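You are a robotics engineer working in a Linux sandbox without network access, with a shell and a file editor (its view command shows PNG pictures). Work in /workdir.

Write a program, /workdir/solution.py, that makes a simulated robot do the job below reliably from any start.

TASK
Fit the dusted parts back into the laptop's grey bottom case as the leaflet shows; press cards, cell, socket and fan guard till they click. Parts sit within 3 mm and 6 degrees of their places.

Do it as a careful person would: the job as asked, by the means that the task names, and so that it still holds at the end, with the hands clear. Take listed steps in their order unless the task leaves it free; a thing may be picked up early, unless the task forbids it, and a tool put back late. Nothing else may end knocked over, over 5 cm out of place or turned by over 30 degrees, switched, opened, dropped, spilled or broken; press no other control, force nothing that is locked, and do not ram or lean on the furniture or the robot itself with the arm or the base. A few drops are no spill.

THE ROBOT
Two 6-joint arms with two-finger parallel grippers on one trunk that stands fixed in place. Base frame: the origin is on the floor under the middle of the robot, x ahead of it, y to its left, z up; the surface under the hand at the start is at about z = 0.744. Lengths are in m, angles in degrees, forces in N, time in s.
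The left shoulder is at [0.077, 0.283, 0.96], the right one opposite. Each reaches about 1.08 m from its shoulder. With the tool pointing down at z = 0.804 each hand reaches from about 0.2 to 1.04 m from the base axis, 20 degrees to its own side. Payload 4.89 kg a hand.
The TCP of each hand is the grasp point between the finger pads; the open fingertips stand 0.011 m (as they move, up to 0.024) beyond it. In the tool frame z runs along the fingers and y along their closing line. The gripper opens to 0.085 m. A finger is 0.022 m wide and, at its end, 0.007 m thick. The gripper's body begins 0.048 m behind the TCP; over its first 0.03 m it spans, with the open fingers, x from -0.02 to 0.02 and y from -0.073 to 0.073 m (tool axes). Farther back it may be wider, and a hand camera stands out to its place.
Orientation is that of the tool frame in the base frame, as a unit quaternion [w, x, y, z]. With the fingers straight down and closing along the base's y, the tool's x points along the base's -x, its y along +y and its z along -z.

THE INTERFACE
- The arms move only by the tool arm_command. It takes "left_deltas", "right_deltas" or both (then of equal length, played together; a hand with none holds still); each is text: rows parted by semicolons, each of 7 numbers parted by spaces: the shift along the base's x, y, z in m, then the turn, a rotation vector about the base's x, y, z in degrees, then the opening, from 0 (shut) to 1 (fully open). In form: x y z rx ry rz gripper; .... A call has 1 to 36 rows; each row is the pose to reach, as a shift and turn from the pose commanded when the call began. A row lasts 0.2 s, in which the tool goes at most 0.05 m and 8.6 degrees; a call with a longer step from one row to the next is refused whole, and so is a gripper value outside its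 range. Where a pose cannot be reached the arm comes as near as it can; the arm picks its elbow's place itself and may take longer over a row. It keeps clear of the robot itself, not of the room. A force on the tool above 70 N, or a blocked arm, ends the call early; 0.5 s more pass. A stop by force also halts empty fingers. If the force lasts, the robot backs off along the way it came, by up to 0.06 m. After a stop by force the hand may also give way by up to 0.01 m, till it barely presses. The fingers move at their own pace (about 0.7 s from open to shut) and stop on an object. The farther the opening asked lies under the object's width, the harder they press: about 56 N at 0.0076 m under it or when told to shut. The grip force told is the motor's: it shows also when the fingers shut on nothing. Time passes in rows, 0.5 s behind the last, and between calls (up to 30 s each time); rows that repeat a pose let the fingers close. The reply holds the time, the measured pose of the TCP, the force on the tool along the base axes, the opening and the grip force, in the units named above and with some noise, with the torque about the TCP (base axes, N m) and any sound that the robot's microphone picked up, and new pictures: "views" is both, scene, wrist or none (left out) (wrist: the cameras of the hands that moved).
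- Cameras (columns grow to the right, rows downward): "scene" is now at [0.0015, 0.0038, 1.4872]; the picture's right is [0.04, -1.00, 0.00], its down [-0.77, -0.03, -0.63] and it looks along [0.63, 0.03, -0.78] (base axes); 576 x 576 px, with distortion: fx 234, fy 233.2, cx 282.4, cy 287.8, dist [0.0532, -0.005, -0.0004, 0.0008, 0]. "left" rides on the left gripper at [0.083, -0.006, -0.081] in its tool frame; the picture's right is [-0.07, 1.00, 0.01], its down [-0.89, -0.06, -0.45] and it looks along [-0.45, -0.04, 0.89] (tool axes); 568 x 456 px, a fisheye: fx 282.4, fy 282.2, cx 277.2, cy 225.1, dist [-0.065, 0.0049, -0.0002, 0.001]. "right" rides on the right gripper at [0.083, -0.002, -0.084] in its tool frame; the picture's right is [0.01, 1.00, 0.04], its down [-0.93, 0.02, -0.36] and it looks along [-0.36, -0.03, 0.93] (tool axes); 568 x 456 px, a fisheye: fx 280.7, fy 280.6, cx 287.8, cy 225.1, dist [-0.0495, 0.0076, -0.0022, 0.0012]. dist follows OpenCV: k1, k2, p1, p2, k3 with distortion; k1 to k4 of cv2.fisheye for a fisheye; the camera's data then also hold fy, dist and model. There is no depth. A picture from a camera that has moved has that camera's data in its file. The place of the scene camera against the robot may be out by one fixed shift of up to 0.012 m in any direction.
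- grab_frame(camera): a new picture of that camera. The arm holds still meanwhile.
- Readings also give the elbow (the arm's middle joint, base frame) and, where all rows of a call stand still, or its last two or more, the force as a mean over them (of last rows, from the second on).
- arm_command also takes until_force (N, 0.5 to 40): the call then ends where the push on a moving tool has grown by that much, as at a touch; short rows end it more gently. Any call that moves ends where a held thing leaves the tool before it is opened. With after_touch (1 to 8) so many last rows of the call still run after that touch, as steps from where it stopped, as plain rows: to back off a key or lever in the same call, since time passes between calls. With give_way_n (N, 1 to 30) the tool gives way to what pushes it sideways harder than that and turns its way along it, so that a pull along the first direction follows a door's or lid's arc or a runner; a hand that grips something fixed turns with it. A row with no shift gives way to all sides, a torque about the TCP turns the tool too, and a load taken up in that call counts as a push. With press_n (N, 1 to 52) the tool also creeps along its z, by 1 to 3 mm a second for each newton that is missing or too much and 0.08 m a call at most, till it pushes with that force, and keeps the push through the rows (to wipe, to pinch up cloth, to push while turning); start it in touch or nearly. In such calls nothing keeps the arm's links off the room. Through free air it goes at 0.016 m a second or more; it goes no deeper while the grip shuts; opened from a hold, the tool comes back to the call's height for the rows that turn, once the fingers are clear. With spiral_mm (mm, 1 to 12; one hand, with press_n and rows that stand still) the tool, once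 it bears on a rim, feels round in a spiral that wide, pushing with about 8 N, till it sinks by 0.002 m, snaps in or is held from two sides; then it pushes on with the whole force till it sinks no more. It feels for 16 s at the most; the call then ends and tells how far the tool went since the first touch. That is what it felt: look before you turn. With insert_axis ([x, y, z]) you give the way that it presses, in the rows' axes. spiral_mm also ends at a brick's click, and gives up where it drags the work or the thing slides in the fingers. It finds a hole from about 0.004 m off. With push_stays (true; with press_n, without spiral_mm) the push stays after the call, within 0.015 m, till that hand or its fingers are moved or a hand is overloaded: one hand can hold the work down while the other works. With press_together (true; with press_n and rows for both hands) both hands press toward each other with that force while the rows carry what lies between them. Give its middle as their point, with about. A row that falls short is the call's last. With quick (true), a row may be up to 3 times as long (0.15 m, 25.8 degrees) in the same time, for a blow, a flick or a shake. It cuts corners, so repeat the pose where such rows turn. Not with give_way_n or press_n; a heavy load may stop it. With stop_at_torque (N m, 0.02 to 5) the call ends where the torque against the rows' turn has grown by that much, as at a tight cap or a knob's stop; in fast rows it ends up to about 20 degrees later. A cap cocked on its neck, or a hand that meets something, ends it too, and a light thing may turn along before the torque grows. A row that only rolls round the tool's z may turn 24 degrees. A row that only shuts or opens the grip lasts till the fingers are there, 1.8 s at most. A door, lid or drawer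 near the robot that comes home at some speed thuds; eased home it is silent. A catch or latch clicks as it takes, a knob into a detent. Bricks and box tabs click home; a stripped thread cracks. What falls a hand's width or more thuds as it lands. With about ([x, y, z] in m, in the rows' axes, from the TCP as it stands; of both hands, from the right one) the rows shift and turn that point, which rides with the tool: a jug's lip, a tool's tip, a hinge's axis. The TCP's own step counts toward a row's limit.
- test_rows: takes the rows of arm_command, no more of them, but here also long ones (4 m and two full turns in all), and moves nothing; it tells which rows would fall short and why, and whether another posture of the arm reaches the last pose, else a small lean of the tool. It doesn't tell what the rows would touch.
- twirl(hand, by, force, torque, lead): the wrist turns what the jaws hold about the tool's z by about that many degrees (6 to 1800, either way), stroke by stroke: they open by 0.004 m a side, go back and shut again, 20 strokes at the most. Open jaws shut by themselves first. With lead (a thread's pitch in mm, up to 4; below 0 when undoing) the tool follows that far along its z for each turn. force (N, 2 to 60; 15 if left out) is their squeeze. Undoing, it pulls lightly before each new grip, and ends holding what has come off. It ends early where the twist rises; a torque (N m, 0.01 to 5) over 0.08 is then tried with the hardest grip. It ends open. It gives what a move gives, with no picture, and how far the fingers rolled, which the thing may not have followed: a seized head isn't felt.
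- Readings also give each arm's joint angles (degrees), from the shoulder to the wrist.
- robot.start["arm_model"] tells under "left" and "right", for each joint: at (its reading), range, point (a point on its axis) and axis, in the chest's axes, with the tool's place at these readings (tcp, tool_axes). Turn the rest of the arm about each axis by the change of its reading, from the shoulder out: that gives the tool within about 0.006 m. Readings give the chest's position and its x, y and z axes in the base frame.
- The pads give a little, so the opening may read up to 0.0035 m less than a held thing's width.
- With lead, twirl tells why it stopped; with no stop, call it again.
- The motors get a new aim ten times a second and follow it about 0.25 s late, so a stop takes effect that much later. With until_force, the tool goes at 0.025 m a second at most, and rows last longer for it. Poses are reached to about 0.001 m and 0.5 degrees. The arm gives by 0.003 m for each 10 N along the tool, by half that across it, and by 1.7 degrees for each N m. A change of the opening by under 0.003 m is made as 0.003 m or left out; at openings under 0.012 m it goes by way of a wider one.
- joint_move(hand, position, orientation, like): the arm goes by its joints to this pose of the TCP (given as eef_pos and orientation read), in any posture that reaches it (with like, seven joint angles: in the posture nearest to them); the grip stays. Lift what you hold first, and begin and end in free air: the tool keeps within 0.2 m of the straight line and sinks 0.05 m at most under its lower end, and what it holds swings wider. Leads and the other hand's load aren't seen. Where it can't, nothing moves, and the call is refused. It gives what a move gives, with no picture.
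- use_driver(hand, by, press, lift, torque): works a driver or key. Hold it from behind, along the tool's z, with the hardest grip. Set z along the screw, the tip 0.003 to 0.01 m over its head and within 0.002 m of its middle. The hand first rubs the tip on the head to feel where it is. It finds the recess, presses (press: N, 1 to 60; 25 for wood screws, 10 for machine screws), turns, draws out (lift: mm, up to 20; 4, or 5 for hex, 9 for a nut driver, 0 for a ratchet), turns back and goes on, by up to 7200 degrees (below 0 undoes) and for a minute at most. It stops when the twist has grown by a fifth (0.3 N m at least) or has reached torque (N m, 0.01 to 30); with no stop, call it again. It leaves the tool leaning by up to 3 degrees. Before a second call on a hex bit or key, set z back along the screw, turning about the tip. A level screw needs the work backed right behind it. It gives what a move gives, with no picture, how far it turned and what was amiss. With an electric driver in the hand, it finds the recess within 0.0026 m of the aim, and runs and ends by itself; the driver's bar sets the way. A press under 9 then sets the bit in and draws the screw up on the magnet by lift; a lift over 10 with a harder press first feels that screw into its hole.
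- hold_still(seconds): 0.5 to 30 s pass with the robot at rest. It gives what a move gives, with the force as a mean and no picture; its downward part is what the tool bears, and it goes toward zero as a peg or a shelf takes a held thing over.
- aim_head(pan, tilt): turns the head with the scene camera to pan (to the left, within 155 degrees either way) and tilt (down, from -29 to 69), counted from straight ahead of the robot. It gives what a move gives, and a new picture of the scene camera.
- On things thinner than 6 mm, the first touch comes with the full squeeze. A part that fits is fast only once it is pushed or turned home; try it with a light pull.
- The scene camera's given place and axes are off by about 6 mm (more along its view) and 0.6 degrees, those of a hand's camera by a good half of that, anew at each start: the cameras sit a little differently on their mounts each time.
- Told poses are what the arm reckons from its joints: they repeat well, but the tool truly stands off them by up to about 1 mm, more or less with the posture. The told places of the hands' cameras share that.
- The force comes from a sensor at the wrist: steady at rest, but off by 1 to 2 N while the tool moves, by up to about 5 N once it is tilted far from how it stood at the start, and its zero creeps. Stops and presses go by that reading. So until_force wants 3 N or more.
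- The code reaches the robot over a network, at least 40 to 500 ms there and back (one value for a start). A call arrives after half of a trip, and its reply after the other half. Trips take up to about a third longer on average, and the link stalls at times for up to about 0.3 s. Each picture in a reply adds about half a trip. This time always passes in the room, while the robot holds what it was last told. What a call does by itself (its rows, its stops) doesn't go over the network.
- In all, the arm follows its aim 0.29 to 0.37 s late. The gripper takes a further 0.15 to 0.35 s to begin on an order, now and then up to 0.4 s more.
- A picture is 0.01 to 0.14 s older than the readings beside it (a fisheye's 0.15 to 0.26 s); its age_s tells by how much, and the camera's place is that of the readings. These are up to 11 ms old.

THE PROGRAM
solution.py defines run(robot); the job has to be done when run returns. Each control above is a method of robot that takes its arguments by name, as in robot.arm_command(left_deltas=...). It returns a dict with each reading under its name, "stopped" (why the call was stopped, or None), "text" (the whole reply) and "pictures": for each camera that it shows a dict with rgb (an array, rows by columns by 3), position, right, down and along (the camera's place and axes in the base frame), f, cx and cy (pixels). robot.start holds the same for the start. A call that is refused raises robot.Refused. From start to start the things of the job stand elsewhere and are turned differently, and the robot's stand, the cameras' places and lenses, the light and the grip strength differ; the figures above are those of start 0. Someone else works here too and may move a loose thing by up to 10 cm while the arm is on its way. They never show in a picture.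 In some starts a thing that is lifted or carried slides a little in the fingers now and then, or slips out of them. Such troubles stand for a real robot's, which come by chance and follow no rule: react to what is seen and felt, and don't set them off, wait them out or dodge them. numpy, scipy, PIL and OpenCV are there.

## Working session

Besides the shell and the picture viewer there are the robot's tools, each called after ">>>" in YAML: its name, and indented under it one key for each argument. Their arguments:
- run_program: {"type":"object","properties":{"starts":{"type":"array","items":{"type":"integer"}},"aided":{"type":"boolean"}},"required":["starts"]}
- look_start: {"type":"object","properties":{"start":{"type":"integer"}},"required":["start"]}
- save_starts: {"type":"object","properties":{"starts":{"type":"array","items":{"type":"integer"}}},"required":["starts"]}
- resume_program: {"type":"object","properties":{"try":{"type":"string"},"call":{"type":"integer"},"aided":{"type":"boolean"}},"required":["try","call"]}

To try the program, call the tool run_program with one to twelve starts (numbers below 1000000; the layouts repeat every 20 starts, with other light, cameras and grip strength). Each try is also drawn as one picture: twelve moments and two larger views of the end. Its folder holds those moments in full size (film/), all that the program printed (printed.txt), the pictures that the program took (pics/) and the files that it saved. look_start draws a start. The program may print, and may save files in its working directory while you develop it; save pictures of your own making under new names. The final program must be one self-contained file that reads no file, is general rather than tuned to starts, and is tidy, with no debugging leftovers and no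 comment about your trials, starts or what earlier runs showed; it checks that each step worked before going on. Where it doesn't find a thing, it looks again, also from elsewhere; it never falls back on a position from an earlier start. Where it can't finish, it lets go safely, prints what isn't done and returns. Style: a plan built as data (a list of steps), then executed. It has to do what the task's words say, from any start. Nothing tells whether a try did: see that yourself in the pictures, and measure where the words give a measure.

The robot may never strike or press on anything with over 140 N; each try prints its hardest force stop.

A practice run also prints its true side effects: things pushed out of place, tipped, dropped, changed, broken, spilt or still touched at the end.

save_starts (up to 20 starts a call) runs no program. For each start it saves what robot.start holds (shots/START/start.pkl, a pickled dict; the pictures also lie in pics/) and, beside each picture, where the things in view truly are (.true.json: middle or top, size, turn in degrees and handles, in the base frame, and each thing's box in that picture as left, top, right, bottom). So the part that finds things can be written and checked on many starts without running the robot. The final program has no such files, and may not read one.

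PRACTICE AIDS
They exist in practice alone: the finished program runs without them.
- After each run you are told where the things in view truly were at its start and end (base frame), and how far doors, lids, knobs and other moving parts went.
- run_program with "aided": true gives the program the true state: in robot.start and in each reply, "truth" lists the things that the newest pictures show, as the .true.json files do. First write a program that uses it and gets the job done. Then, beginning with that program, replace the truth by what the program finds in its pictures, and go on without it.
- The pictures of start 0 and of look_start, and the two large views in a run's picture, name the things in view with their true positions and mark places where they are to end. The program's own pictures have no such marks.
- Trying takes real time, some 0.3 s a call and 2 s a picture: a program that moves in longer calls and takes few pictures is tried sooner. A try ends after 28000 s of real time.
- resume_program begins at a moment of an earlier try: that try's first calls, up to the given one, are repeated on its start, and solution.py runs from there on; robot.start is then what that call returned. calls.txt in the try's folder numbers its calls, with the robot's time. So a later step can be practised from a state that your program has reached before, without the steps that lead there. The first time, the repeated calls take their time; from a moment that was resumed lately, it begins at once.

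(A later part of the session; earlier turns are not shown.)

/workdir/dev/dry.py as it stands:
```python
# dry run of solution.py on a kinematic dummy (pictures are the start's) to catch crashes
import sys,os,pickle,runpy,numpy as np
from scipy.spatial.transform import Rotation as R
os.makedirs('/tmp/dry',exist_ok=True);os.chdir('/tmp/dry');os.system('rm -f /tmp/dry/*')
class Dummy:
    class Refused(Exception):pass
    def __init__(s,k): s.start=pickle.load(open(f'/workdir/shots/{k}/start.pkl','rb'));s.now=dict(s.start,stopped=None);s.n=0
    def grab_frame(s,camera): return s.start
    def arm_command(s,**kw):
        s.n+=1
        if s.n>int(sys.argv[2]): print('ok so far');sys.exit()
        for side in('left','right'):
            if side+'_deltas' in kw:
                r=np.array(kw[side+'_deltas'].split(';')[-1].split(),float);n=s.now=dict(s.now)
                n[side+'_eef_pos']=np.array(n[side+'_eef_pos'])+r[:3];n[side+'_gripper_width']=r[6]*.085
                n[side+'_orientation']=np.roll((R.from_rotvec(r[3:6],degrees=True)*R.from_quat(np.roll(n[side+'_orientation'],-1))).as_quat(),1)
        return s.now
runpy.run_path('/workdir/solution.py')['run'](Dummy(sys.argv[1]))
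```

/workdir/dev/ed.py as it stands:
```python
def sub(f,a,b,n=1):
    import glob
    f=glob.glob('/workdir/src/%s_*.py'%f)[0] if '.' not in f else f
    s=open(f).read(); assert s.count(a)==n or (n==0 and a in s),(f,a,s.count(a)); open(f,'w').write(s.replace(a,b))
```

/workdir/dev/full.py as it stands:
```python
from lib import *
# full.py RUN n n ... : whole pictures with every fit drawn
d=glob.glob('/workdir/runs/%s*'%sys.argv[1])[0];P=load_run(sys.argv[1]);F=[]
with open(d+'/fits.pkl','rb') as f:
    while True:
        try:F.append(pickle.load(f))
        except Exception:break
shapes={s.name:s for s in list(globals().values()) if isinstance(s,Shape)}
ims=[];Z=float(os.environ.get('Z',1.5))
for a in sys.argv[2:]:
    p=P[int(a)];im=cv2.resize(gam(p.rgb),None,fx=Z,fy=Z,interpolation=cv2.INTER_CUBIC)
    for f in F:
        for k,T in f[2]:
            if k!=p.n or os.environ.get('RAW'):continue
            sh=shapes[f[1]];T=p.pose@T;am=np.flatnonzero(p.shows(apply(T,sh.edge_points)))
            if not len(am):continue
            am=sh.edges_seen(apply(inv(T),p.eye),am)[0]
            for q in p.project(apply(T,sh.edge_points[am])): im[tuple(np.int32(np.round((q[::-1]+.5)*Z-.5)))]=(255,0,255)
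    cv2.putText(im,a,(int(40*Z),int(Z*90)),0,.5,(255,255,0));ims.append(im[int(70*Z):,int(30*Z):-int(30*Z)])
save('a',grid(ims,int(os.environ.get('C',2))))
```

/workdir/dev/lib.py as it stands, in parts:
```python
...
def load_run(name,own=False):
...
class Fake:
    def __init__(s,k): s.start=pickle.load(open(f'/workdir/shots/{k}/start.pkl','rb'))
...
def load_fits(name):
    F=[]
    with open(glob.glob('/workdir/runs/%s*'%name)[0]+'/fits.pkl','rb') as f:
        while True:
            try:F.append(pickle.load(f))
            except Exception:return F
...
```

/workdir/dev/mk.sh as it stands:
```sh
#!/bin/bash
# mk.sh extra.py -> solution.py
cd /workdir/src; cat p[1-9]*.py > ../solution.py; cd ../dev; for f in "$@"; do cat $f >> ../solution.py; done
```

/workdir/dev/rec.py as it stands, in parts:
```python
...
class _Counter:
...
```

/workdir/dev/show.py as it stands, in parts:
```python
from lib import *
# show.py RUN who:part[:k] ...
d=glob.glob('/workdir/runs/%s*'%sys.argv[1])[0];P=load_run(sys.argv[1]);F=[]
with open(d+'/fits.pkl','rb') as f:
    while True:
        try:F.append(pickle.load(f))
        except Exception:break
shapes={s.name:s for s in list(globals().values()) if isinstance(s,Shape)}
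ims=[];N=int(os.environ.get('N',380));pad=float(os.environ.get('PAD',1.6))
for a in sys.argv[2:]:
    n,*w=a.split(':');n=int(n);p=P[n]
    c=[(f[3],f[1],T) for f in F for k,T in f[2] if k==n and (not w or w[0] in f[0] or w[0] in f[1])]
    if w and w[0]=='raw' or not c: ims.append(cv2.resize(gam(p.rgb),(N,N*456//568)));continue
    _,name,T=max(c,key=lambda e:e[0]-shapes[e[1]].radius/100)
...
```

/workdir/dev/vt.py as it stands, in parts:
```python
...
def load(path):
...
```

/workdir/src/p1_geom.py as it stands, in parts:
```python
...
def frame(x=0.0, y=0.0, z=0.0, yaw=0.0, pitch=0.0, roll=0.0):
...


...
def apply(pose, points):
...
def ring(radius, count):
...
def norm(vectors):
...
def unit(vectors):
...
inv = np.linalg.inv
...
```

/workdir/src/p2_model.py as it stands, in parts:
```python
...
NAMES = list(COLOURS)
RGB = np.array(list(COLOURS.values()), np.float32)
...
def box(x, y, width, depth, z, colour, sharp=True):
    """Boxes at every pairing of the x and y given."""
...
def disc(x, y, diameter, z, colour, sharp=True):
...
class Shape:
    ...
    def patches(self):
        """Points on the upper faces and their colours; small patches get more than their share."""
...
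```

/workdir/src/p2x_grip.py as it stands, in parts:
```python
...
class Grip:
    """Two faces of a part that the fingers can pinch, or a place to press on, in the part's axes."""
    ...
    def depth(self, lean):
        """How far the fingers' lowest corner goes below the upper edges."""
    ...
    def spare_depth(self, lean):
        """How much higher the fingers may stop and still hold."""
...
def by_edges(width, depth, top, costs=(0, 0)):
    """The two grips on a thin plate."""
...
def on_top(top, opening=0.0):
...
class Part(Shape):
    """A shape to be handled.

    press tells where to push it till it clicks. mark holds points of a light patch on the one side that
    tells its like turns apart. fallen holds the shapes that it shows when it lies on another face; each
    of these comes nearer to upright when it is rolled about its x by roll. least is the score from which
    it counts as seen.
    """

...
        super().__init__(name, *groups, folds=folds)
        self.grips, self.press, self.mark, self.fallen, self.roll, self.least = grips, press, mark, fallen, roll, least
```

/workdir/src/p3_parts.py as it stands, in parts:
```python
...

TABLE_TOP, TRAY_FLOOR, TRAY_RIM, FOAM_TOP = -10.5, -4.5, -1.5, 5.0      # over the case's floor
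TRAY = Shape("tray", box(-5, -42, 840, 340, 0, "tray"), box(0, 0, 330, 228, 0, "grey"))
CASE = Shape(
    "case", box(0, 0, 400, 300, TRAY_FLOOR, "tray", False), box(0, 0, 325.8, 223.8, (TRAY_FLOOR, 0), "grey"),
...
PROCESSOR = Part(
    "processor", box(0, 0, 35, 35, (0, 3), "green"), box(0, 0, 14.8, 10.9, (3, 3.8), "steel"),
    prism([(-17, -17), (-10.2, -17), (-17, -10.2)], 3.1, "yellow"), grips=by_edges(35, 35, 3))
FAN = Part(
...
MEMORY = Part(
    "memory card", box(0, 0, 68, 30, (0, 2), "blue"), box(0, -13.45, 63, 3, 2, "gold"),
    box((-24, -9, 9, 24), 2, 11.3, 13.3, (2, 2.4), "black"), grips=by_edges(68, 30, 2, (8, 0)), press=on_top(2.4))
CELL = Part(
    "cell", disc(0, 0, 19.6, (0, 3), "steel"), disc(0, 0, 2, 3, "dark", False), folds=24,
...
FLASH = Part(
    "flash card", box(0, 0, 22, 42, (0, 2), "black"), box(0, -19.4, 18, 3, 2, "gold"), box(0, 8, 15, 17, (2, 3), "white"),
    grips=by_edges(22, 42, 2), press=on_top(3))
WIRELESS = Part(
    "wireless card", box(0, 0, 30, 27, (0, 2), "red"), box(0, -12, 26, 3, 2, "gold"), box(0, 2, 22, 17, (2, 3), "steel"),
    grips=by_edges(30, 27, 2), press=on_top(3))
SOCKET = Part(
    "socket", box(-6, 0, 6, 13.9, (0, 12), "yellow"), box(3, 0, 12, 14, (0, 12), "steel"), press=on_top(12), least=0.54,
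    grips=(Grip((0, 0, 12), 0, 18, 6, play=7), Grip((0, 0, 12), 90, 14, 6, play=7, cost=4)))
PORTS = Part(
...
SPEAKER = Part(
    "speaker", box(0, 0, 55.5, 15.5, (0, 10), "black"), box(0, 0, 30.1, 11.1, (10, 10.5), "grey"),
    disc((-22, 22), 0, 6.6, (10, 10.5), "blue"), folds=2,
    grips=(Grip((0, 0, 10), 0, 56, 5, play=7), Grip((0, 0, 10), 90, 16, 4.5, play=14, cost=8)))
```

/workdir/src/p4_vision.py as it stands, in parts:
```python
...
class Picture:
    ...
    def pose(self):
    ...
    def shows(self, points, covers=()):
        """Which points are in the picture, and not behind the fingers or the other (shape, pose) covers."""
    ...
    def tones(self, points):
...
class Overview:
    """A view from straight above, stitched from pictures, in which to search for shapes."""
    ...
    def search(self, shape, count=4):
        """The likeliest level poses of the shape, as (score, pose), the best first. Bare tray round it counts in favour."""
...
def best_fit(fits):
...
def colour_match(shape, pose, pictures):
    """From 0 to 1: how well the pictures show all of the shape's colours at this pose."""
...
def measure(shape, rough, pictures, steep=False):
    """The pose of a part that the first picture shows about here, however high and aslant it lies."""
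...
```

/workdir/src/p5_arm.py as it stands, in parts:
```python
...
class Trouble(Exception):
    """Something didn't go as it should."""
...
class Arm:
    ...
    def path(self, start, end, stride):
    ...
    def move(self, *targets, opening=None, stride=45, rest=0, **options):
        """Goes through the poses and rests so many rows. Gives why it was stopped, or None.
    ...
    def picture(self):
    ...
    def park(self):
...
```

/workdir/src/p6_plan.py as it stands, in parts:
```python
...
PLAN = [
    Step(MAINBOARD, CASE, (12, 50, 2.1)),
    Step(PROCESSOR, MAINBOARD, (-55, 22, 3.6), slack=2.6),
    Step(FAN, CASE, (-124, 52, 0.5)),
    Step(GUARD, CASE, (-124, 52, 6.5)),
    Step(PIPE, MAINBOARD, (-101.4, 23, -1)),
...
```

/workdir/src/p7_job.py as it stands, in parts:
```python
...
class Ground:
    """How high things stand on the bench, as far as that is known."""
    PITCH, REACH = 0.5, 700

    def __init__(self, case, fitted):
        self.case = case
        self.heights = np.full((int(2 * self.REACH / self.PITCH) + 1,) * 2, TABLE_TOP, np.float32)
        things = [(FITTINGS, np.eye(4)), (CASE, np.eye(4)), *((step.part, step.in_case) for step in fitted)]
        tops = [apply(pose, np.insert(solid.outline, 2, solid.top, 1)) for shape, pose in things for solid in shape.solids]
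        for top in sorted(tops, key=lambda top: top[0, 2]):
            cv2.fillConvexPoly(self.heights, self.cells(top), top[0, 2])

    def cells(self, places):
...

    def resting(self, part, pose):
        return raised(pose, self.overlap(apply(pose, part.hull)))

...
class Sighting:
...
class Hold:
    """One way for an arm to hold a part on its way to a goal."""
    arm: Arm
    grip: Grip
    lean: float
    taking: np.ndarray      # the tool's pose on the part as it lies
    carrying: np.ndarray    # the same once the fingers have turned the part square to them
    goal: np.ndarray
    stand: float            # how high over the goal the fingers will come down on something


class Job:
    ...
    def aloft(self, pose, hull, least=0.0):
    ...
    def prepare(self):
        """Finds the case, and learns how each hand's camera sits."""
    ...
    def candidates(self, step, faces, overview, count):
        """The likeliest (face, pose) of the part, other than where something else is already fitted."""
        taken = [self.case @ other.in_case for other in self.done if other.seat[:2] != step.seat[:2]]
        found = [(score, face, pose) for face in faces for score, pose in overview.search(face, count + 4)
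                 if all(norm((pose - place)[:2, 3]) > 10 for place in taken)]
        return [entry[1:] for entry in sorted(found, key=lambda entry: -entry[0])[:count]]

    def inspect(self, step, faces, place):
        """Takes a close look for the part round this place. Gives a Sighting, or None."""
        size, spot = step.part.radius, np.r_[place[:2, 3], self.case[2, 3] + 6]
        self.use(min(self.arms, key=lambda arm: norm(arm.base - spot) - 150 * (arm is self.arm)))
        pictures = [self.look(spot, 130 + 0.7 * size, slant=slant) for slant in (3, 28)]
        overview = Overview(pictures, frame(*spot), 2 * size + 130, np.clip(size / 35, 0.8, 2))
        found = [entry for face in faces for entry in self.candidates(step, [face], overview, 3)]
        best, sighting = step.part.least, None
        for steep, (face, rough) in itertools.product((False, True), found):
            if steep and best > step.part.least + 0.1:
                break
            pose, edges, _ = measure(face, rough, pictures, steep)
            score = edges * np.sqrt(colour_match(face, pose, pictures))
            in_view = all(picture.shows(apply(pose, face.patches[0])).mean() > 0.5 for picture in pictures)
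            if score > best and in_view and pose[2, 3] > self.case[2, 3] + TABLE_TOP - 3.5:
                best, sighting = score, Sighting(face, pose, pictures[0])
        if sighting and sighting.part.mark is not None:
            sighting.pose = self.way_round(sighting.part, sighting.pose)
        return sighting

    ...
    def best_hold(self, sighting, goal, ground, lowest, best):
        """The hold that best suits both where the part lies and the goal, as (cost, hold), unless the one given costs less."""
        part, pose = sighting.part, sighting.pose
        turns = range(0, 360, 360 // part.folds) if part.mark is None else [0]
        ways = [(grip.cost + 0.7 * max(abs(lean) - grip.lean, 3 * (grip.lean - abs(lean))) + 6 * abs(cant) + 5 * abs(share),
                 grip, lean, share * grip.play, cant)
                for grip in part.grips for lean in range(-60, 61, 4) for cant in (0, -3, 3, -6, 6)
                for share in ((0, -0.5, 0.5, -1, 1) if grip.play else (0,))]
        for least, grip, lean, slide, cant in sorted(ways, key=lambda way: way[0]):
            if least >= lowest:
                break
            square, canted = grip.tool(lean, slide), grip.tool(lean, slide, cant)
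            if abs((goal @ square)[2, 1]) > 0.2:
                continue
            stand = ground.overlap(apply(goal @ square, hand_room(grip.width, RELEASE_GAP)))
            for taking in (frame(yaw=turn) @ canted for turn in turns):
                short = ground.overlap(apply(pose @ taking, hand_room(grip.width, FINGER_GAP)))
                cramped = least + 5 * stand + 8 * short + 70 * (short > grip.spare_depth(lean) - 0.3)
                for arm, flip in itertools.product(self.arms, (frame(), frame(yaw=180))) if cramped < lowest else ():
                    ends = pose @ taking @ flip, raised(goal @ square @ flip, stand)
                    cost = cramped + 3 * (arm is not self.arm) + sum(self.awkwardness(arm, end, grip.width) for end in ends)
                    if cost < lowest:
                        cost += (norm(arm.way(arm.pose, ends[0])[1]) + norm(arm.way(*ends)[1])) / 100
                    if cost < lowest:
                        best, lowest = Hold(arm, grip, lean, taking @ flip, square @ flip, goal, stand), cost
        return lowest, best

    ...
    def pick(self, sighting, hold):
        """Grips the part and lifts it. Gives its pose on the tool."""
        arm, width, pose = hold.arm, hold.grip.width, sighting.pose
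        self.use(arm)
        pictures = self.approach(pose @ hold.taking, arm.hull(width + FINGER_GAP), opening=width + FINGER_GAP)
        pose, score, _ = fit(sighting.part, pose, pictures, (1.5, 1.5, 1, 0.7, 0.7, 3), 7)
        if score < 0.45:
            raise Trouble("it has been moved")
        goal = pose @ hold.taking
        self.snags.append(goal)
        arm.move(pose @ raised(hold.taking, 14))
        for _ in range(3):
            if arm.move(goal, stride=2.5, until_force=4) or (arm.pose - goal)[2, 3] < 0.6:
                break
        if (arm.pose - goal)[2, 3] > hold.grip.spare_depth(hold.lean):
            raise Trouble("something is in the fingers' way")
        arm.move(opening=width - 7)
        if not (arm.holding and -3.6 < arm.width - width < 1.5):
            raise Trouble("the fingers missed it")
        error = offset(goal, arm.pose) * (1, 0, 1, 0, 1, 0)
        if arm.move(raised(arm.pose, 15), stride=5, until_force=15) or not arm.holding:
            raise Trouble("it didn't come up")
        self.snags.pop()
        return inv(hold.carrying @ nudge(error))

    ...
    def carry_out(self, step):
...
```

View /workdir/v/a.png

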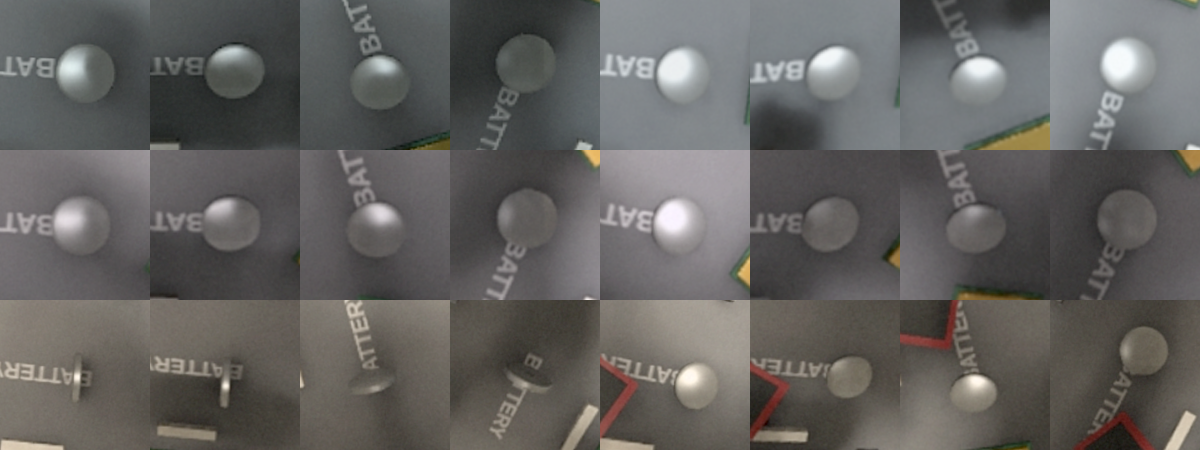

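```bash
cd /workdir/dev; python - <<'E'
from ed import sub
sub('p2x','''    it counts as seen.
''','''    it counts as seen, if it also passes its test.
''')
sub('p2x','''    def __init__(self, name, *groups, grips, folds=1, press=(), mark=None, fallen=(), roll=0, least=0.44):
        super().__init__(name, *groups, folds=folds)
        self.grips, self.press, self.mark, self.fallen, self.roll, self.least = grips, press, mark, fallen, roll, least
''','''    def __init__(self, name, *groups, grips, folds=1, press=(), mark=None, fallen=(), roll=0, least=0.44, test=None):
        super().__init__(name, *groups, folds=folds)
        self.grips, self.press, self.mark, self.fallen, self.roll = grips, press, mark, fallen, roll
        self.least, self.test = least, test
''')
sub('p3','''

TABLE_TOP,''','''

def card_back(name, width, depth, top, colour, least=0.44):
    return [Part(name + ", upside down", box(0, 0, width, depth, (0, top), colour),
                 box(0, 0, width - 5, depth - 7, (top, top + 0.6), "black", colour != "black"),
                 grips=by_edges(width, depth, top), folds=2, roll=108, least=least)]


def block(name, width, depth, height, colour, *marks, least=0.58, **options):
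    """A part that has fallen over and shows as a plain block."""
    grips = Grip((0, 0, height), 0, width, 5, play=7), Grip((0, 0, height), 90, depth, 5, play=7)
    return Part(name, box(0, 0, width, depth, (0, height), colour), *marks, grips=grips, roll=90, least=least, **options)


def shows_plus(pose, pictures):
    """Whether the cell shows its plus sign: four dark spots on a ring round its middle."""
    points = apply(pose, np.insert(ring(2.2, 24), 2, 3, 1))
    return max(abs(np.fft.rfft(picture.tones(points)[:, 0])[4]) for picture in pictures) > 0.36


TABLE_TOP,''')
sub('p3','''3.1, "yellow"), grips=by_edges(35, 35, 3))''','''3.1, "yellow"), grips=by_edges(35, 35, 3),
    fallen=[Part("processor, upside down", box(0, 0, 35, 35, (0, 2.6), "green", False), box(0, 0, 33, 33, (2.6, 3.8), "yellow"),
                 grips=by_edges(35, 35, 2.6), folds=4, roll=108)])''')
sub('p3','''grips=by_edges(68, 30, 2, (8, 0)), press=on_top(2.4))''','''grips=by_edges(68, 30, 2, (8, 0)), press=on_top(2.4),
    fallen=card_back("memory card", 68, 30, 2, "blue"))''')
sub('p3','''CELL = Part(
    "cell", disc(0, 0, 19.6, (0, 3), "steel"), disc(0, 0, 2, 3, "dark", False), folds=24,
    grips=[Grip((0, 0, 3), across, 20, 4.3, inset=0.12) for across in (0, 90)], press=on_top(3), least=0.47)''','''CELL_GRIPS = [Grip((0, 0, 3), across, 20, 4.3, inset=0.12) for across in (0, 90)]
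CELL = Part(
    "cell", disc(0, 0, 19.6, (0, 3), "steel"), folds=24, grips=CELL_GRIPS, press=on_top(3), least=0.38, test=shows_plus,
    fallen=[Part("cell, upside down", disc(0, 0, 20.3, (0, 1.5), "steel"), folds=24, grips=CELL_GRIPS, roll=114, least=0.46,
                 test=lambda pose, pictures: not shows_plus(pose, pictures))])''')
sub('p3','grips=by_edges(22, 42, 2), press=on_top(3))','grips=by_edges(22, 42, 2), press=on_top(3), fallen=card_back("flash card", 22, 42, 2, "black", 0.58))')
sub('p3','grips=by_edges(30, 27, 2), press=on_top(3))','grips=by_edges(30, 27, 2), press=on_top(3), fallen=card_back("wireless card", 30, 27, 2, "red"))')
sub('p3','''Grip((0, 0, 12), 90, 14, 6, play=7, cost=4)))''','''Grip((0, 0, 12), 90, 14, 6, play=7, cost=4)),
    fallen=[block("socket, on its left side", 18, 12, 14, "yellow", box(3, 1, 12, 10, 14, "steel")),
            block("socket, on its right side", 18, 12, 14, "yellow", box(-3, 1, 12, 10, 14, "steel")),
            block("socket, on its back", 14, 12, 18, "yellow", box(0, 1, 14, 10, 18, "steel")),
            block("socket, on its front", 14, 12, 18, "yellow", folds=2),
            block("socket, upside down", 18, 14, 12, "yellow", folds=2)])''')
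sub('p3','''Grip((0, 0, 10), 90, 16, 4.5, play=14, cost=8)))''','''Grip((0, 0, 10), 90, 16, 4.5, play=14, cost=8)),
    fallen=[block("speaker, on its side", 56, 10.2, 15.6, "black", folds=2, mark=[(-22, 5.3, 8), (22, 5.3, 8)]),
            block("speaker, upside down", 56, 15.6, 10.5, "black", folds=2)])''')
sub('p7','''        best, sighting = step.part.least, None
''','''        best, sighting = 0.0, None
''')
sub('p7','if steep and best > step.part.least + 0.1:','if steep and best > 0.1:')
sub('p7','''            score = edges * np.sqrt(colour_match(face, pose, pictures))
            in_view = all(picture.shows(apply(pose, face.patches[0])).mean() > 0.5 for picture in pictures)
            if score > best and in_view and pose[2, 3] > self.case[2, 3] + TABLE_TOP - 3.5:
                best, sighting = score, Sighting(face, pose, pictures[0])
''','''            margin = edges * np.sqrt(colour_match(face, pose, pictures)) - face.least
            if margin > best and self.plausible(face, pose, pictures):
                best, sighting = margin, Sighting(face, pose, pictures[0])
''')
sub('p7','''    def inspect(''','''    def plausible(self, face, pose, pictures):
        return (pose[2, 3] > self.case[2, 3] + TABLE_TOP - 3.5 and (face.test is None or face.test(pose, pictures))
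                and all(picture.shows(apply(pose, face.patches[0])).mean() > 0.5 for picture in pictures))

    def inspect(''')
E
sed -i 's/^SHAPES=.*/SHAPES={f.name:f for s in list(globals().values()) if isinstance(s,Shape) for f in [s,*getattr(s,"fallen",())]}/' lib.py; sed -i 's/^shapes=.*/shapes=SHAPES/' show.py full.py
cat > t20.py <<'E'
from lib import *
def plus(pose,pics):
    pts=apply(pose,np.insert(ring(2.2,24),2,3,1));return [round(abs(np.fft.rfft(p.tones(pts)[:,0])[4]).item(),2) for p in pics]
for d in sorted(glob.glob('/workdir/runs/02[234]*'))+sorted(glob.glob('/workdir/runs/01[17]*')):
    run=d.split('/')[-1];P=None;o=[];f2=[]
    for who,name,v,sc in load_fits(run):
        if name=='cell' and who=='measure':
            P=P or load_run(run);pics=[P[k] for k,T in v];pose=pics[0].pose@v[0][1]
            if sc>.55: o.append('%d:%.2f%s'%(v[0][0],sc,plus(pose,pics)))
            elif sc>.33: f2.append(max(plus(pose,pics)))
    if o: print(run,*o[:4],'| false',sorted(f2)[-3:])
for run,ns in (('024_start1',(42,66,78,86,98,106,114)),('024_start2',(42,66,66,74,86,94,102)),('024_start9',(42,66,78,86,98,106,114))):
  P=load_run(run);case=pickle.load(open(glob.glob('/workdir/runs/%s'%run)[0]+'/state_0.pkl','rb'))['case']
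  for part,n,at in zip((PROCESSOR,CELL,WIRELESS,FLASH,MEMORY,SOCKET,SPEAKER),ns,((-115,-50),(-70,-50),(-25,-45),(20,-45),(100,-45),(-50,-88),(10,-90))):
    pics=P[n:n+2];ov=Overview(pics,case@frame(*at,6),2*part.radius+130,np.clip(part.radius/35,.8,2));o=[]
    for f in [part,*part.fallen]:
        for s,r in ov.search(f,3):
            p,e,_=best_fit(measure(f,r,pics,st) for st in(0,1));o.append((e*colour_match(f,p,pics)**.5-f.least,f.name[-9:],np.round((inv(case)@p)[:3,3]).astype(int).tolist()))
    print(run[-2:],part.name[:5],*['%d %s%s'%(100*a,b,c) for a,b,c in sorted(o)[::-1][:3] if a>-.12])
E
python t20.py
```

```text
022_start1 102:0.80[1.69, 1.14] 106:0.82[1.48, 0.78] | false [0.1, 0.16, 0.25]
022_start5 102:0.84[1.85, 0.87] 106:0.61[0.22, 0.21] 111:0.72[0.32, 0.16] | false [0.03, 0.09]
023_start1 98:0.80[1.93, 1.18] | false [0.02]
023_start3 106:0.91[2.18, 1.17] 110:0.61[0.03, 0.04] 114:0.55[0.11, 0.04] 114:0.59[0.05, 0.05] | false [0.1, 0.32, 0.33]
023_start8 88:0.80[1.74, 0.55] | false [0.1, 0.28]
023_start9 104:0.88[1.77, 0.52] | false [0.02, 0.02]
024_start1 58:0.87[3.88, 2.81] 62:0.81[3.44, 1.73] | false [0.02, 0.03, 0.04]
024_start2 46:0.90[1.87, 1.13] 50:0.91[1.89, 1.81] 50:0.58[3.07, 0.56] 50:0.55[3.04, 0.66] | false []
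024_start9 58:0.90[1.96, 0.38] 62:0.84[2.29, 0.49] | false [0.21, 0.29, 0.71]Traceback (most recent call last):
  File "/workdir/dev/t20.py", line 6, in <module>
    for who,name,v,sc in load_fits(run):
                         ~~~~~~~~~^^^^^
  File "/workdir/dev/lib.py", line 83, in load_fits
    with open(glob.glob('/workdir/runs/%s*'%name)[0]+'/fits.pkl','rb') as f:
         ~~~~^^^^^^^^^^^^^^^^^^^^^^^^^^^^^^^^^^^^^^^^^^^^^^^^^^^^^^^^^
FileNotFoundError: [Errno 2] No such file or directory: '/workdir/runs/011_start21/fits.pkl'
```

```bash
cd /workdir/dev; sed -i "s/^for d in sorted.*/for d in []:/" t20.py; python t20.py; PAD=2 N=150 C=8 python show.py 022_start5 106 107 111 112 113 114 117:check 118:check
```

```text
t1 proce 17 side down[-130, -48, -2]
t1 cell 25 cell[-86, -47, 0] 14 side down[-86, -47, 1] 8 cell[-46, -54, 5]
t1 wirel 23 side down[-13, -45, 1]
t1 flash -5 side down[40, -46, 3] -6 side down[20, 22, 11]
t1 memor 23 side down[109, -40, 2]
t1 socke -2 its front[-121, -58, -13] -3 its front[-120, -57, -13] -3 side down[-123, -57, -7]
t1 speak 0  its side[6, -94, 6] -5  its side[6, -96, 4] -5 side down[0, -95, 5]
t2 proce 8 side down[-133, -49, 0]
t2 cell 29 cell[-82, -47, -1] 14 side down[-82, -47, -1] 5 cell[-61, -54, 5]
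t2 wirel 26 side down[-37, -35, 2]
t2 flash 7 side down[91, 25, 8] -2 side down[20, 21, 11] -7 side down[47, 21, 11]
t2 memor 26 side down[115, -45, 1]
t2 socke 20 ight side[-45, -85, 1] 0 left side[-45, -85, 1] -1 socket[-48, -86, 4]
t2 speak 16  its side[38, -51, -3] 9  its side[0, -95, -30] 8 side down[42, -50, -3]
t9 proce 14 side down[-130, -43, 0]
t9 cell 20 cell[-84, -49, 0] 8 cell[-76, -53, -6] 8 cell[-46, -54, 5]
t9 wirel 21 side down[-33, -41, 1]
t9 flash 0 side down[91, 25, 6] -7 side down[19, 21, 10]
t9 memor 11 side down[124, -41, -1]
t9 socke 26 ight side[-44, -85, -1] 4 left side[-44, -85, -1] 1 socket[-48, -86, 2]
t9 speak 5  its side[2, -94, 4] 4  its side[39, -46, -8] -1 side down[-2, -94, 2]
```

View /workdir/v/a.png

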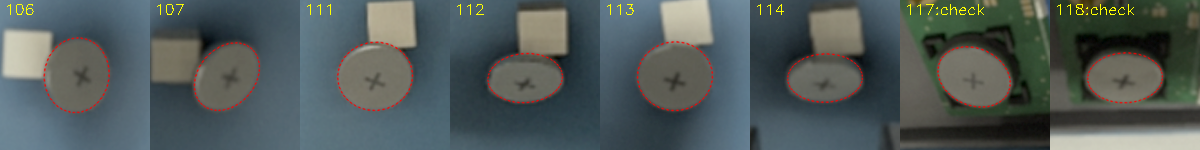

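```bash
cd /workdir/dev; python - <<'E'
from ed import sub
sub('p3','''    """Whether the cell shows its plus sign: four dark spots on a ring round its middle."""
    points = apply(pose, np.insert(ring(2.2, 24), 2, 3, 1))
    return max(abs(np.fft.rfft(picture.tones(points)[:, 0])[4]) for picture in pictures) > 0.36
''','''    """Whether the cell shows its plus sign: four dark spots on a ring near its middle."""
    for picture, middle in itertools.product(pictures, [(0, 0)] + ring(0.8, 6) + ring(1.6, 12)):
        points = apply(pose @ frame(*middle, 3), np.insert(ring(2.2, 24), 2, 0, 1))
        waves = abs(np.fft.rfft(picture.tones(points)[:, 0]))
        if waves[4] > max(0.33, 1.5 * waves[[2, 3, 5, 6]].max()):
            return True
    return False
''')
sub('p3','disc(0, 0, 20.3, (0, 1.5), "steel")','disc(0, 0, 20, (0, 2), "steel")')
sub('p3','roll=114, least=0.46','roll=114, least=0.44')
sub('p3','"black", 0.58))','"black", 0.5))')
sub('p3','least=0.58, **options','least=0.56, **options')
sub('p7','''    """How high things stand on the bench, as far as that is known."""''','''    """How high things stand on the bench and what colour they are, as far as that is known."""''')
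sub('p7','''        tops = [apply(pose, np.insert(solid.outline, 2, solid.top, 1)) for shape, pose in things for solid in shape.solids]
        for top in sorted(tops, key=lambda top: top[0, 2]):
            cv2.fillConvexPoly(self.heights, self.cells(top), top[0, 2])
''','''        tops = [(apply(pose, np.insert(solid.outline, 2, solid.top, 1)), NAMES.index(solid.colour))
                for shape, pose in things for solid in shape.solids]
        for top, colour in sorted(tops, key=lambda entry: entry[0][0, 2]):
            cv2.fillConvexPoly(self.heights, self.cells(top), top[0, 2])
            cv2.fillConvexPoly(self.colours, self.cells(top), colour)
''')
sub('p7','''        things = [(FITT''','''        self.colours = np.zeros(self.heights.shape, np.uint8)
        things = [(FITT''')
sub('p7','''    def resting(''','''    def rules_out(self, shape, pose, depth=np.inf):
        """Whether all of the shape's colours are there without it, or it would be sunk in by more than this depth."""
        (points, colours), pose = shape.patches, inv(self.case) @ pose
        columns, rows = self.cells(apply(pose, points)).T
        alike = norm(RGB[self.colours[rows, columns]] - RGB[colours]) < 60
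        return (all(alike[colours == colour].mean() > 0.5 for colour in set(colours))
                or self.heights[rows, columns].min() - pose[2, 3] > depth)

    def resting(''')
sub('p7','''        found = [(score, face, pose) for face in faces for score, pose in overview.search(face, count + 4)
                 if all(norm((pose - place)[:2, 3]) > 10 for place in taken)]
''','''        ground = Ground(self.case, self.done)
        found = [(score, face, pose) for face in faces for score, pose in overview.search(face, count + 8)
                 if all(norm((pose - place)[:2, 3]) > 10 for place in taken) and not ground.rules_out(face, pose)]
''')
sub('p7','''        return (pose[2, 3] > self.case[2, 3] + TABLE_TOP - 3.5 and (face.test is None or face.test(pose, pictures))
''','''        return (not Ground(self.case, self.done).rules_out(face, pose, 3.5) and (face.test is None or face.test(pose, pictures))
''')
sub('p7','''    stand: float            # how high over the goal the fingers will come down on something
''','''    short: float            # how much too high the fingers will come down on something when they take it
    stand: float            # the same at the goal
''')
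sub('p7','goal, stand), cost','goal, short, stand), cost')
sub('p7','> hold.grip.spare_depth(hold.lean):','> max(hold.grip.spare_depth(hold.lean), hold.short + 1.2):')
E
cat > drop.py <<'E'
# lets go of each part once in mid-carry; carries on after failures
_travel=Job.travel;_dropped=set();_rng=[None]
DROP=globals().get('DROP',range(16))
def _drop_travel(self,target,hull,**kw):
    k=_cur[0]
    if self.arm.holding and kw.get('stride')==30 and k not in _dropped and k in DROP:
        _dropped.add(k);arm=self.arm
        route=arm.path(self.aloft(arm.pose,hull),self.aloft(target,hull),27);n=_rng[0].integers(1,len(route)+1)
        arm.move(self.aloft(arm.pose,hull),*route[:n],stride=30)
        arm.move(frame(*unit((route[-1]-route[0])[:3,3])*30)@arm.pose,stride=10,opening=arm.width+8)
        raise Trouble('DROPPED')
    return _travel(self,target,hull,**kw)
Job.travel=_drop_travel;_cur=[None]
def run(robot):
    _rng[0]=np.random.default_rng(int(robot.start['pictures']['left']['rgb'].sum()))
    job=Job(_Counter(robot));job.prepare();bad=0
    import builtins
    globals()['print']=lambda *a,**k: builtins.print(*a,**k) if k else None
    for k,step in enumerate(PLAN):
        _cur[0]=k
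        try: job.carry_out(step)
        except Trouble:
            builtins.print('FAILED',step.part.name);bad+=1
            if k==0 or bad>2: break
    job.arm.park()
E
python t20.py | grep cell;  ./mk.sh rec.py drop.py; python dry.py 1 30
```

```text
t1 cell 25 cell[-86, -47, 0] 17 side down[-86, -47, 1] 8 cell[-46, -54, 5]
t2 cell 29 cell[-82, -47, -1] 19 side down[-82, -47, -1] 5 cell[-61, -54, 5]
t9 cell 20 cell[-84, -49, 0] 11 side down[-16, 19, 5] 10 side down[-84, -49, 0]
ok so far
```

>>> run_program:
  starts: [2,7,10,13,14,16]
  aided: true

```text
start 2: the program ran to its end; ended at 1873 s after 973 calls; force stops 0; side effects: none; picture: runs/025_start2/film.png
truly, at the start (base frame, m): dusted mainboard middle [0.777, 0.366, 0.76], turned -152.0 degrees; laptop processor middle [0.674, 0.169, 0.749], turned 109.0 degrees; copper heat pipe middle [0.77, 0.346, 0.746], turned -80.0 degrees; laptop fan middle [0.688, 0.41, 0.744], turned -140.0 degrees; laptop battery middle [0.935, -0.288, 0.745], turned 93.0 degrees; laptop disk middle [0.777, -0.211, 0.751], turned 112.0 degrees; laptop speaker middle [0.754, -0.354, 0.745], turned 126.0 degrees; laptop speaker middle [0.67, -0.26, 0.745], turned -35.0 degrees; port board middle [0.828, -0.349, 0.752], turned -8.0 degrees; steel fan guard middle [0.694, 0.308, 0.749], turned 82.0 degrees; laptop memory card middle [0.674, 0.096, 0.749], turned -75.0 degrees; laptop memory card middle [0.67, -0.007, 0.749], turned -125.0 degrees; wireless card middle [0.679, -0.088, 0.749], turned 78.0 degrees; flash card middle [0.674, -0.155, 0.749], turned -79.0 degrees; clock cell middle [0.673, 0.231, 0.749], turned 79.0 degrees; charging socket middle [0.701, -0.355, 0.745], turned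 -154.0 degrees
truly, at the end (base frame, m): dusted mainboard middle [0.897, 0.019, 0.754], turned -90.0 degrees; laptop processor middle [0.919, 0.074, 0.752], turned -90.0 degrees; copper heat pipe middle [0.921, 0.121, 0.752], turned -90.0 degrees; laptop fan middle [0.9, 0.155, 0.749], turned -90.0 degrees; laptop battery middle [0.799, 0.086, 0.75], turned -90.0 degrees; laptop disk middle [0.797, -0.073, 0.754], turned -91.0 degrees; laptop speaker middle [0.748, -0.08, 0.75], turned -91.0 degrees; laptop speaker middle [0.751, 0.144, 0.75], turned 89.0 degrees; port board middle [0.883, -0.105, 0.751], turned -91.0 degrees; steel fan guard middle [0.9, 0.155, 0.753], turned 90.0 degrees; laptop memory card middle [0.929, -0.003, 0.751], turned -90.0 degrees; laptop memory card middle [0.873, -0.003, 0.751], turned -90.0 degrees; wireless card middle [0.865, 0.091, 0.751], turned -90.0 degrees; flash card middle [0.873, -0.06, 0.751], turned -90.0 degrees; clock cell middle [0.934, -0.06, 0.751], turned -126.0 degrees; charging socket middle [0.94, -0.11, 0.75], turned -91.0 degrees

start 7: the program ran to its end; ended at 1423 s after 858 calls; force stops 0; side effects: none; picture: runs/025_start7/film.png
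truly, at the start (base frame, m): dusted mainboard middle [0.82, 0.325, 0.775], turned 98.0 degrees; laptop processor middle [0.682, 0.122, 0.764], turned 76.0 degrees; laptop fan middle [0.695, 0.327, 0.759], turned -102.0 degrees; laptop battery middle [0.926, -0.313, 0.76], turned -84.0 degrees; laptop disk middle [0.811, -0.319, 0.768], turned -176.0 degrees; laptop speaker middle [0.715, -0.403, 0.76], turned -47.0 degrees; laptop speaker middle [0.677, -0.282, 0.76], turned 13.0 degrees; port board middle [0.805, -0.397, 0.767], turned 74.0 degrees; steel fan guard middle [0.699, 0.25, 0.764], turned -94.0 degrees; laptop memory card middle [0.676, 0.033, 0.764], turned 88.0 degrees; laptop memory card middle [0.68, -0.06, 0.764], turned -87.0 degrees; wireless card middle [0.67, -0.139, 0.764], turned -99.0 degrees; flash card middle [0.672, -0.209, 0.764], turned -67.0 degrees; clock cell middle [0.678, 0.178, 0.764], turned -79.0 degrees; charging socket middle [0.65, -0.365, 0.76], turned 130.0 degrees; blue plug middle [0.66, -0.521, 0.753], turned -38.0 degrees
truly, at the end (base frame, m): dusted mainboard middle [0.898, -0.04, 0.769], turned -91.0 degrees; copper heat pipe middle [0.924, 0.062, 0.767], turned -91.0 degrees; laptop fan middle [0.903, 0.096, 0.764], turned -91.0 degrees; laptop battery middle [0.801, 0.029, 0.765], turned -91.0 degrees; laptop disk middle [0.796, -0.131, 0.769], turned -91.0 degrees; laptop speaker middle [0.747, -0.136, 0.765], turned -91.0 degrees; laptop speaker middle [0.754, 0.088, 0.765], turned 89.0 degrees; port board middle [0.881, -0.163, 0.766], turned -91.0 degrees; steel fan guard middle [0.903, 0.096, 0.768], turned 179.0 degrees; laptop memory card middle [0.873, -0.062, 0.767], turned -92.0 degrees; laptop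 memory card middle [0.929, -0.063, 0.767], turned -91.0 degrees; wireless card middle [0.867, 0.033, 0.767], turned -91.0 degrees; flash card middle [0.872, -0.119, 0.767], turned -91.0 degrees; clock cell middle [0.933, -0.12, 0.766], turned -69.0 degrees; charging socket middle [0.938, -0.169, 0.765], turned -92.0 degrees; blue plug middle [0.66, -0.521, 0.753], turned -38.0 degrees

start 10: the program ran to its end; ended at 1240 s after 743 calls; force stops 0; side effects: none; picture: runs/025_start10/film.png
truly, at the start (base frame, m): dusted mainboard middle [0.775, 0.26, 0.762], turned -145.0 degrees; laptop processor middle [0.61, 0.052, 0.751], turned -109.0 degrees; copper heat pipe middle [0.71, 0.232, 0.748], turned -97.0 degrees; laptop fan middle [0.622, 0.286, 0.746], turned -20.0 degrees; laptop battery middle [0.871, -0.36, 0.747], turned 93.0 degrees; laptop disk middle [0.752, -0.34, 0.754], turned 66.0 degrees; laptop speaker middle [0.671, -0.311, 0.746], turned -70.0 degrees; laptop speaker middle [0.634, -0.458, 0.746], turned -44.0 degrees; port board middle [0.774, -0.439, 0.754], turned -107.0 degrees; steel fan guard middle [0.622, 0.195, 0.75], turned -89.0 degrees; laptop memory card middle [0.611, -0.021, 0.75], turned 86.0 degrees; laptop memory card middle [0.613, -0.124, 0.75], turned -86.0 degrees; wireless card middle [0.613, -0.205, 0.75], turned -84.0 degrees; flash card middle [0.619, -0.26, 0.75], turned 93.0 degrees; clock cell middle [0.608, 0.119, 0.75], turned -63.0 degrees; charging socket middle [0.62, -0.371, 0.747], turned -173.0 degrees
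truly, at the end (base frame, m): dusted mainboard middle [0.833, -0.089, 0.755], turned -89.0 degrees; laptop processor middle [0.854, -0.034, 0.753], turned -89.0 degrees; copper heat pipe middle [0.853, 0.014, 0.754], turned -89.0 degrees; laptop fan middle [0.832, 0.046, 0.751], turned -89.0 degrees; laptop battery middle [0.733, -0.025, 0.752], turned -89.0 degrees; laptop disk middle [0.735, -0.185, 0.755], turned -89.0 degrees; laptop speaker middle [0.684, 0.032, 0.751], turned -89.0 degrees; laptop speaker middle [0.686, -0.192, 0.751], turned -89.0 degrees; port board middle [0.82, -0.214, 0.753], turned -89.0 degrees; steel fan guard middle [0.832, 0.046, 0.755], turned -90.0 degrees; laptop memory card middle [0.809, -0.111, 0.753], turned -89.0 degrees; laptop memory card middle [0.865, -0.11, 0.753], turned -89.0 degrees; wireless card middle [0.799, -0.017, 0.753], turned -89.0 degrees; flash card middle [0.81, -0.168, 0.753], turned -89.0 degrees; clock cell middle [0.871, -0.167, 0.753], turned 41.0 degrees; charging socket middle [0.878, -0.218, 0.752], turned -89.0 degrees

start 13: the program ran to its end; ended at 1451 s after 873 calls; force stops 0; side effects: none; picture: runs/025_start13/film.png
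truly, at the start (base frame, m): dusted mainboard middle [0.571, 0.182, 0.765], turned 21.0 degrees; laptop processor middle [0.526, 0.003, 0.754], turned -115.0 degrees; copper heat pipe middle [0.631, 0.166, 0.751], turned -22.0 degrees; laptop fan middle [0.54, 0.254, 0.749], turned -5.0 degrees; laptop battery middle [0.786, -0.434, 0.75], turned 91.0 degrees; laptop disk middle [0.685, -0.368, 0.758], turned -144.0 degrees; laptop speaker middle [0.615, -0.446, 0.75], turned -168.0 degrees; laptop speaker middle [0.561, -0.389, 0.75], turned -33.0 degrees; port board middle [0.663, -0.5, 0.757], turned -11.0 degrees; steel fan guard middle [0.546, 0.141, 0.754], turned -90.0 degrees; laptop memory card middle [0.526, -0.077, 0.754], turned 70.0 degrees; laptop memory card middle [0.526, -0.175, 0.754], turned 100.0 degrees; wireless card middle [0.535, -0.253, 0.754], turned 67.0 degrees; flash card middle [0.532, -0.316, 0.754], turned 78.0 degrees; clock cell middle [0.53, 0.065, 0.754], turned -82.0 degrees; charging socket middle [0.516, -0.437, 0.75], turned 89.0 degrees
truly, at the end (base frame, m): dusted mainboard middle [0.752, -0.144, 0.759], turned -89.0 degrees; laptop processor middle [0.774, -0.089, 0.757], turned -89.0 degrees; copper heat pipe middle [0.775, -0.041, 0.757], turned -90.0 degrees; laptop fan middle [0.752, -0.008, 0.754], turned -89.0 degrees; laptop battery middle [0.653, -0.08, 0.755], turned -89.0 degrees; laptop disk middle [0.654, -0.238, 0.759], turned -89.0 degrees; laptop speaker middle [0.605, -0.246, 0.755], turned -89.0 degrees; laptop speaker middle [0.604, -0.022, 0.755], turned 91.0 degrees; port board middle [0.74, -0.269, 0.756], turned -90.0 degrees; steel fan guard middle [0.752, -0.008, 0.758], turned -89.0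 degrees; laptop memory card middle [0.728, -0.167, 0.756], turned -90.0 degrees; laptop memory card middle [0.784, -0.166, 0.756], turned -89.0 degrees; wireless card middle [0.72, -0.073, 0.756], turned -89.0 degrees; flash card middle [0.729, -0.224, 0.756], turned -90.0 degrees; clock cell middle [0.79, -0.223, 0.756], turned -68.0 degrees; charging socket middle [0.797, -0.272, 0.755], turned -90.0 degrees

start 14: the program ran to its end; ended at 1585 s after 828 calls; force stops 1, the hardest at 70 N; side effects: none; picture: runs/025_start14/film.png
truly, at the start (base frame, m): dusted mainboard middle [0.646, 0.353, 0.76], turned 71.0 degrees; laptop processor middle [0.624, 0.208, 0.749], turned 77.0 degrees; copper heat pipe middle [0.716, 0.384, 0.746], turned 92.0 degrees; laptop fan middle [0.63, 0.45, 0.744], turned -147.0 degrees; laptop battery middle [0.886, -0.201, 0.746], turned 92.0 degrees; laptop disk middle [0.775, -0.194, 0.753], turned 10.0 degrees; laptop speaker middle [0.639, -0.178, 0.745], turned 80.0 degrees; laptop speaker middle [0.676, -0.303, 0.745], turned 125.0 degrees; port board middle [0.791, -0.296, 0.752], turned -88.0 degrees; laptop memory card middle [0.625, 0.127, 0.749], turned -81.0 degrees; laptop memory card middle [0.625, 0.033, 0.749], turned 106.0 degrees; wireless card middle [0.63, -0.047, 0.749], turned -74.0 degrees; flash card middle [0.631, -0.12, 0.749], turned -78.0 degrees; clock cell middle [0.615, 0.268, 0.749], turned -68.0 degrees; charging socket middle [0.618, -0.277, 0.745], turned -41.0 degrees; blue work tray middle [0.753, 0.073, 0.742], turned -88.0 degrees
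truly, at the end (base frame, m): dusted mainboard middle [0.847, 0.065, 0.754], turned -88.0 degrees; laptop processor middle [0.866, 0.12, 0.752], turned -88.0 degrees; copper heat pipe middle [0.865, 0.168, 0.752], turned -88.0 degrees; laptop fan middle [0.843, 0.201, 0.749], turned -88.0 degrees; laptop battery middle [0.744, 0.127, 0.751], turned -88.0 degrees; laptop disk middle [0.75, -0.033, 0.754], turned -87.0 degrees; laptop speaker middle [0.702, -0.041, 0.75], turned 93.0 degrees; laptop speaker middle [0.695, 0.183, 0.75], turned -88.0 degrees; port board middle [0.837, -0.061, 0.751], turned -87.0 degrees; steel fan guard middle [0.843, 0.201, 0.753], turned 2.0 degrees; laptop memory card middle [0.879, 0.045, 0.752], turned -88.0 degrees; laptop memory card middle [0.823, 0.042, 0.752], turned -87.0 degrees; wireless card middle [0.812, 0.136, 0.752], turned -88.0 degrees; flash card middle [0.826, -0.015, 0.752], turned -88.0 degrees; clock cell middle [0.887, -0.012, 0.751], turned -77.0 degrees; blue plug middle [0.613, -0.464, 0.738], turned 30.0 degrees

start 16: the program ran to its end; ended at 1557 s after 881 calls; force stops 0; side effects: none; picture: runs/025_start16/film.png
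truly, at the start (base frame, m): dusted mainboard middle [0.682, 0.264, 0.758], turned -84.0 degrees; laptop processor middle [0.619, 0.126, 0.747], turned 103.0 degrees; copper heat pipe middle [0.708, 0.319, 0.744], turned 89.0 degrees; laptop fan middle [0.621, 0.342, 0.742], turned -7.0 degrees; laptop battery middle [0.937, -0.282, 0.743], turned 93.0 degrees; laptop disk middle [0.815, -0.274, 0.75], turned 36.0 degrees; laptop speaker middle [0.686, -0.252, 0.742], turned -155.0 degrees; laptop speaker middle [0.707, -0.342, 0.742], turned 96.0 degrees; port board middle [0.848, -0.357, 0.749], turned -125.0 degrees; steel fan guard middle [0.63, 0.259, 0.746], turned -84.0 degrees; laptop memory card middle [0.635, 0.049, 0.746], turned 123.0 degrees; laptop memory card middle [0.643, -0.052, 0.746], turned -97.0 degrees; wireless card middle [0.659, -0.137, 0.746], turned 109.0 degrees; flash card middle [0.662, -0.199, 0.746], turned -82.0 degrees; clock cell middle [0.616, 0.189, 0.746], turned -85.0 degrees; charging socket middle [0.621, -0.292, 0.737], turned 145.0 degrees
truly, at the end (base frame, m): dusted mainboard middle [0.863, 0.002, 0.751], turned -83.0 degrees; laptop processor middle [0.878, 0.059, 0.749], turned -83.0 degrees; copper heat pipe middle [0.872, 0.107, 0.749], turned -82.0 degrees; laptop fan middle [0.849, 0.137, 0.747], turned -83.0 degrees; laptop battery middle [0.757, 0.055, 0.748], turned -83.0 degrees; laptop disk middle [0.775, -0.103, 0.751], turned -83.0 degrees; laptop speaker middle [0.728, -0.116, 0.747], turned -84.0 degrees; laptop speaker middle [0.703, 0.106, 0.747], turned 97.0 degrees; port board middle [0.864, -0.124, 0.748], turned -83.0 degrees; steel fan guard middle [0.849, 0.137, 0.75], turned -83.0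 degrees; laptop memory card middle [0.898, -0.016, 0.749], turned -83.0 degrees; laptop memory card middle [0.842, -0.023, 0.749], turned -83.0 degrees; wireless card middle [0.823, 0.069, 0.749], turned -83.0 degrees; flash card middle [0.849, -0.08, 0.749], turned -83.0 degrees; clock cell middle [0.909, -0.072, 0.748], turned -23.0 degrees; charging socket middle [0.621, -0.292, 0.737], turned 145.0 degrees
FAILED socket
```

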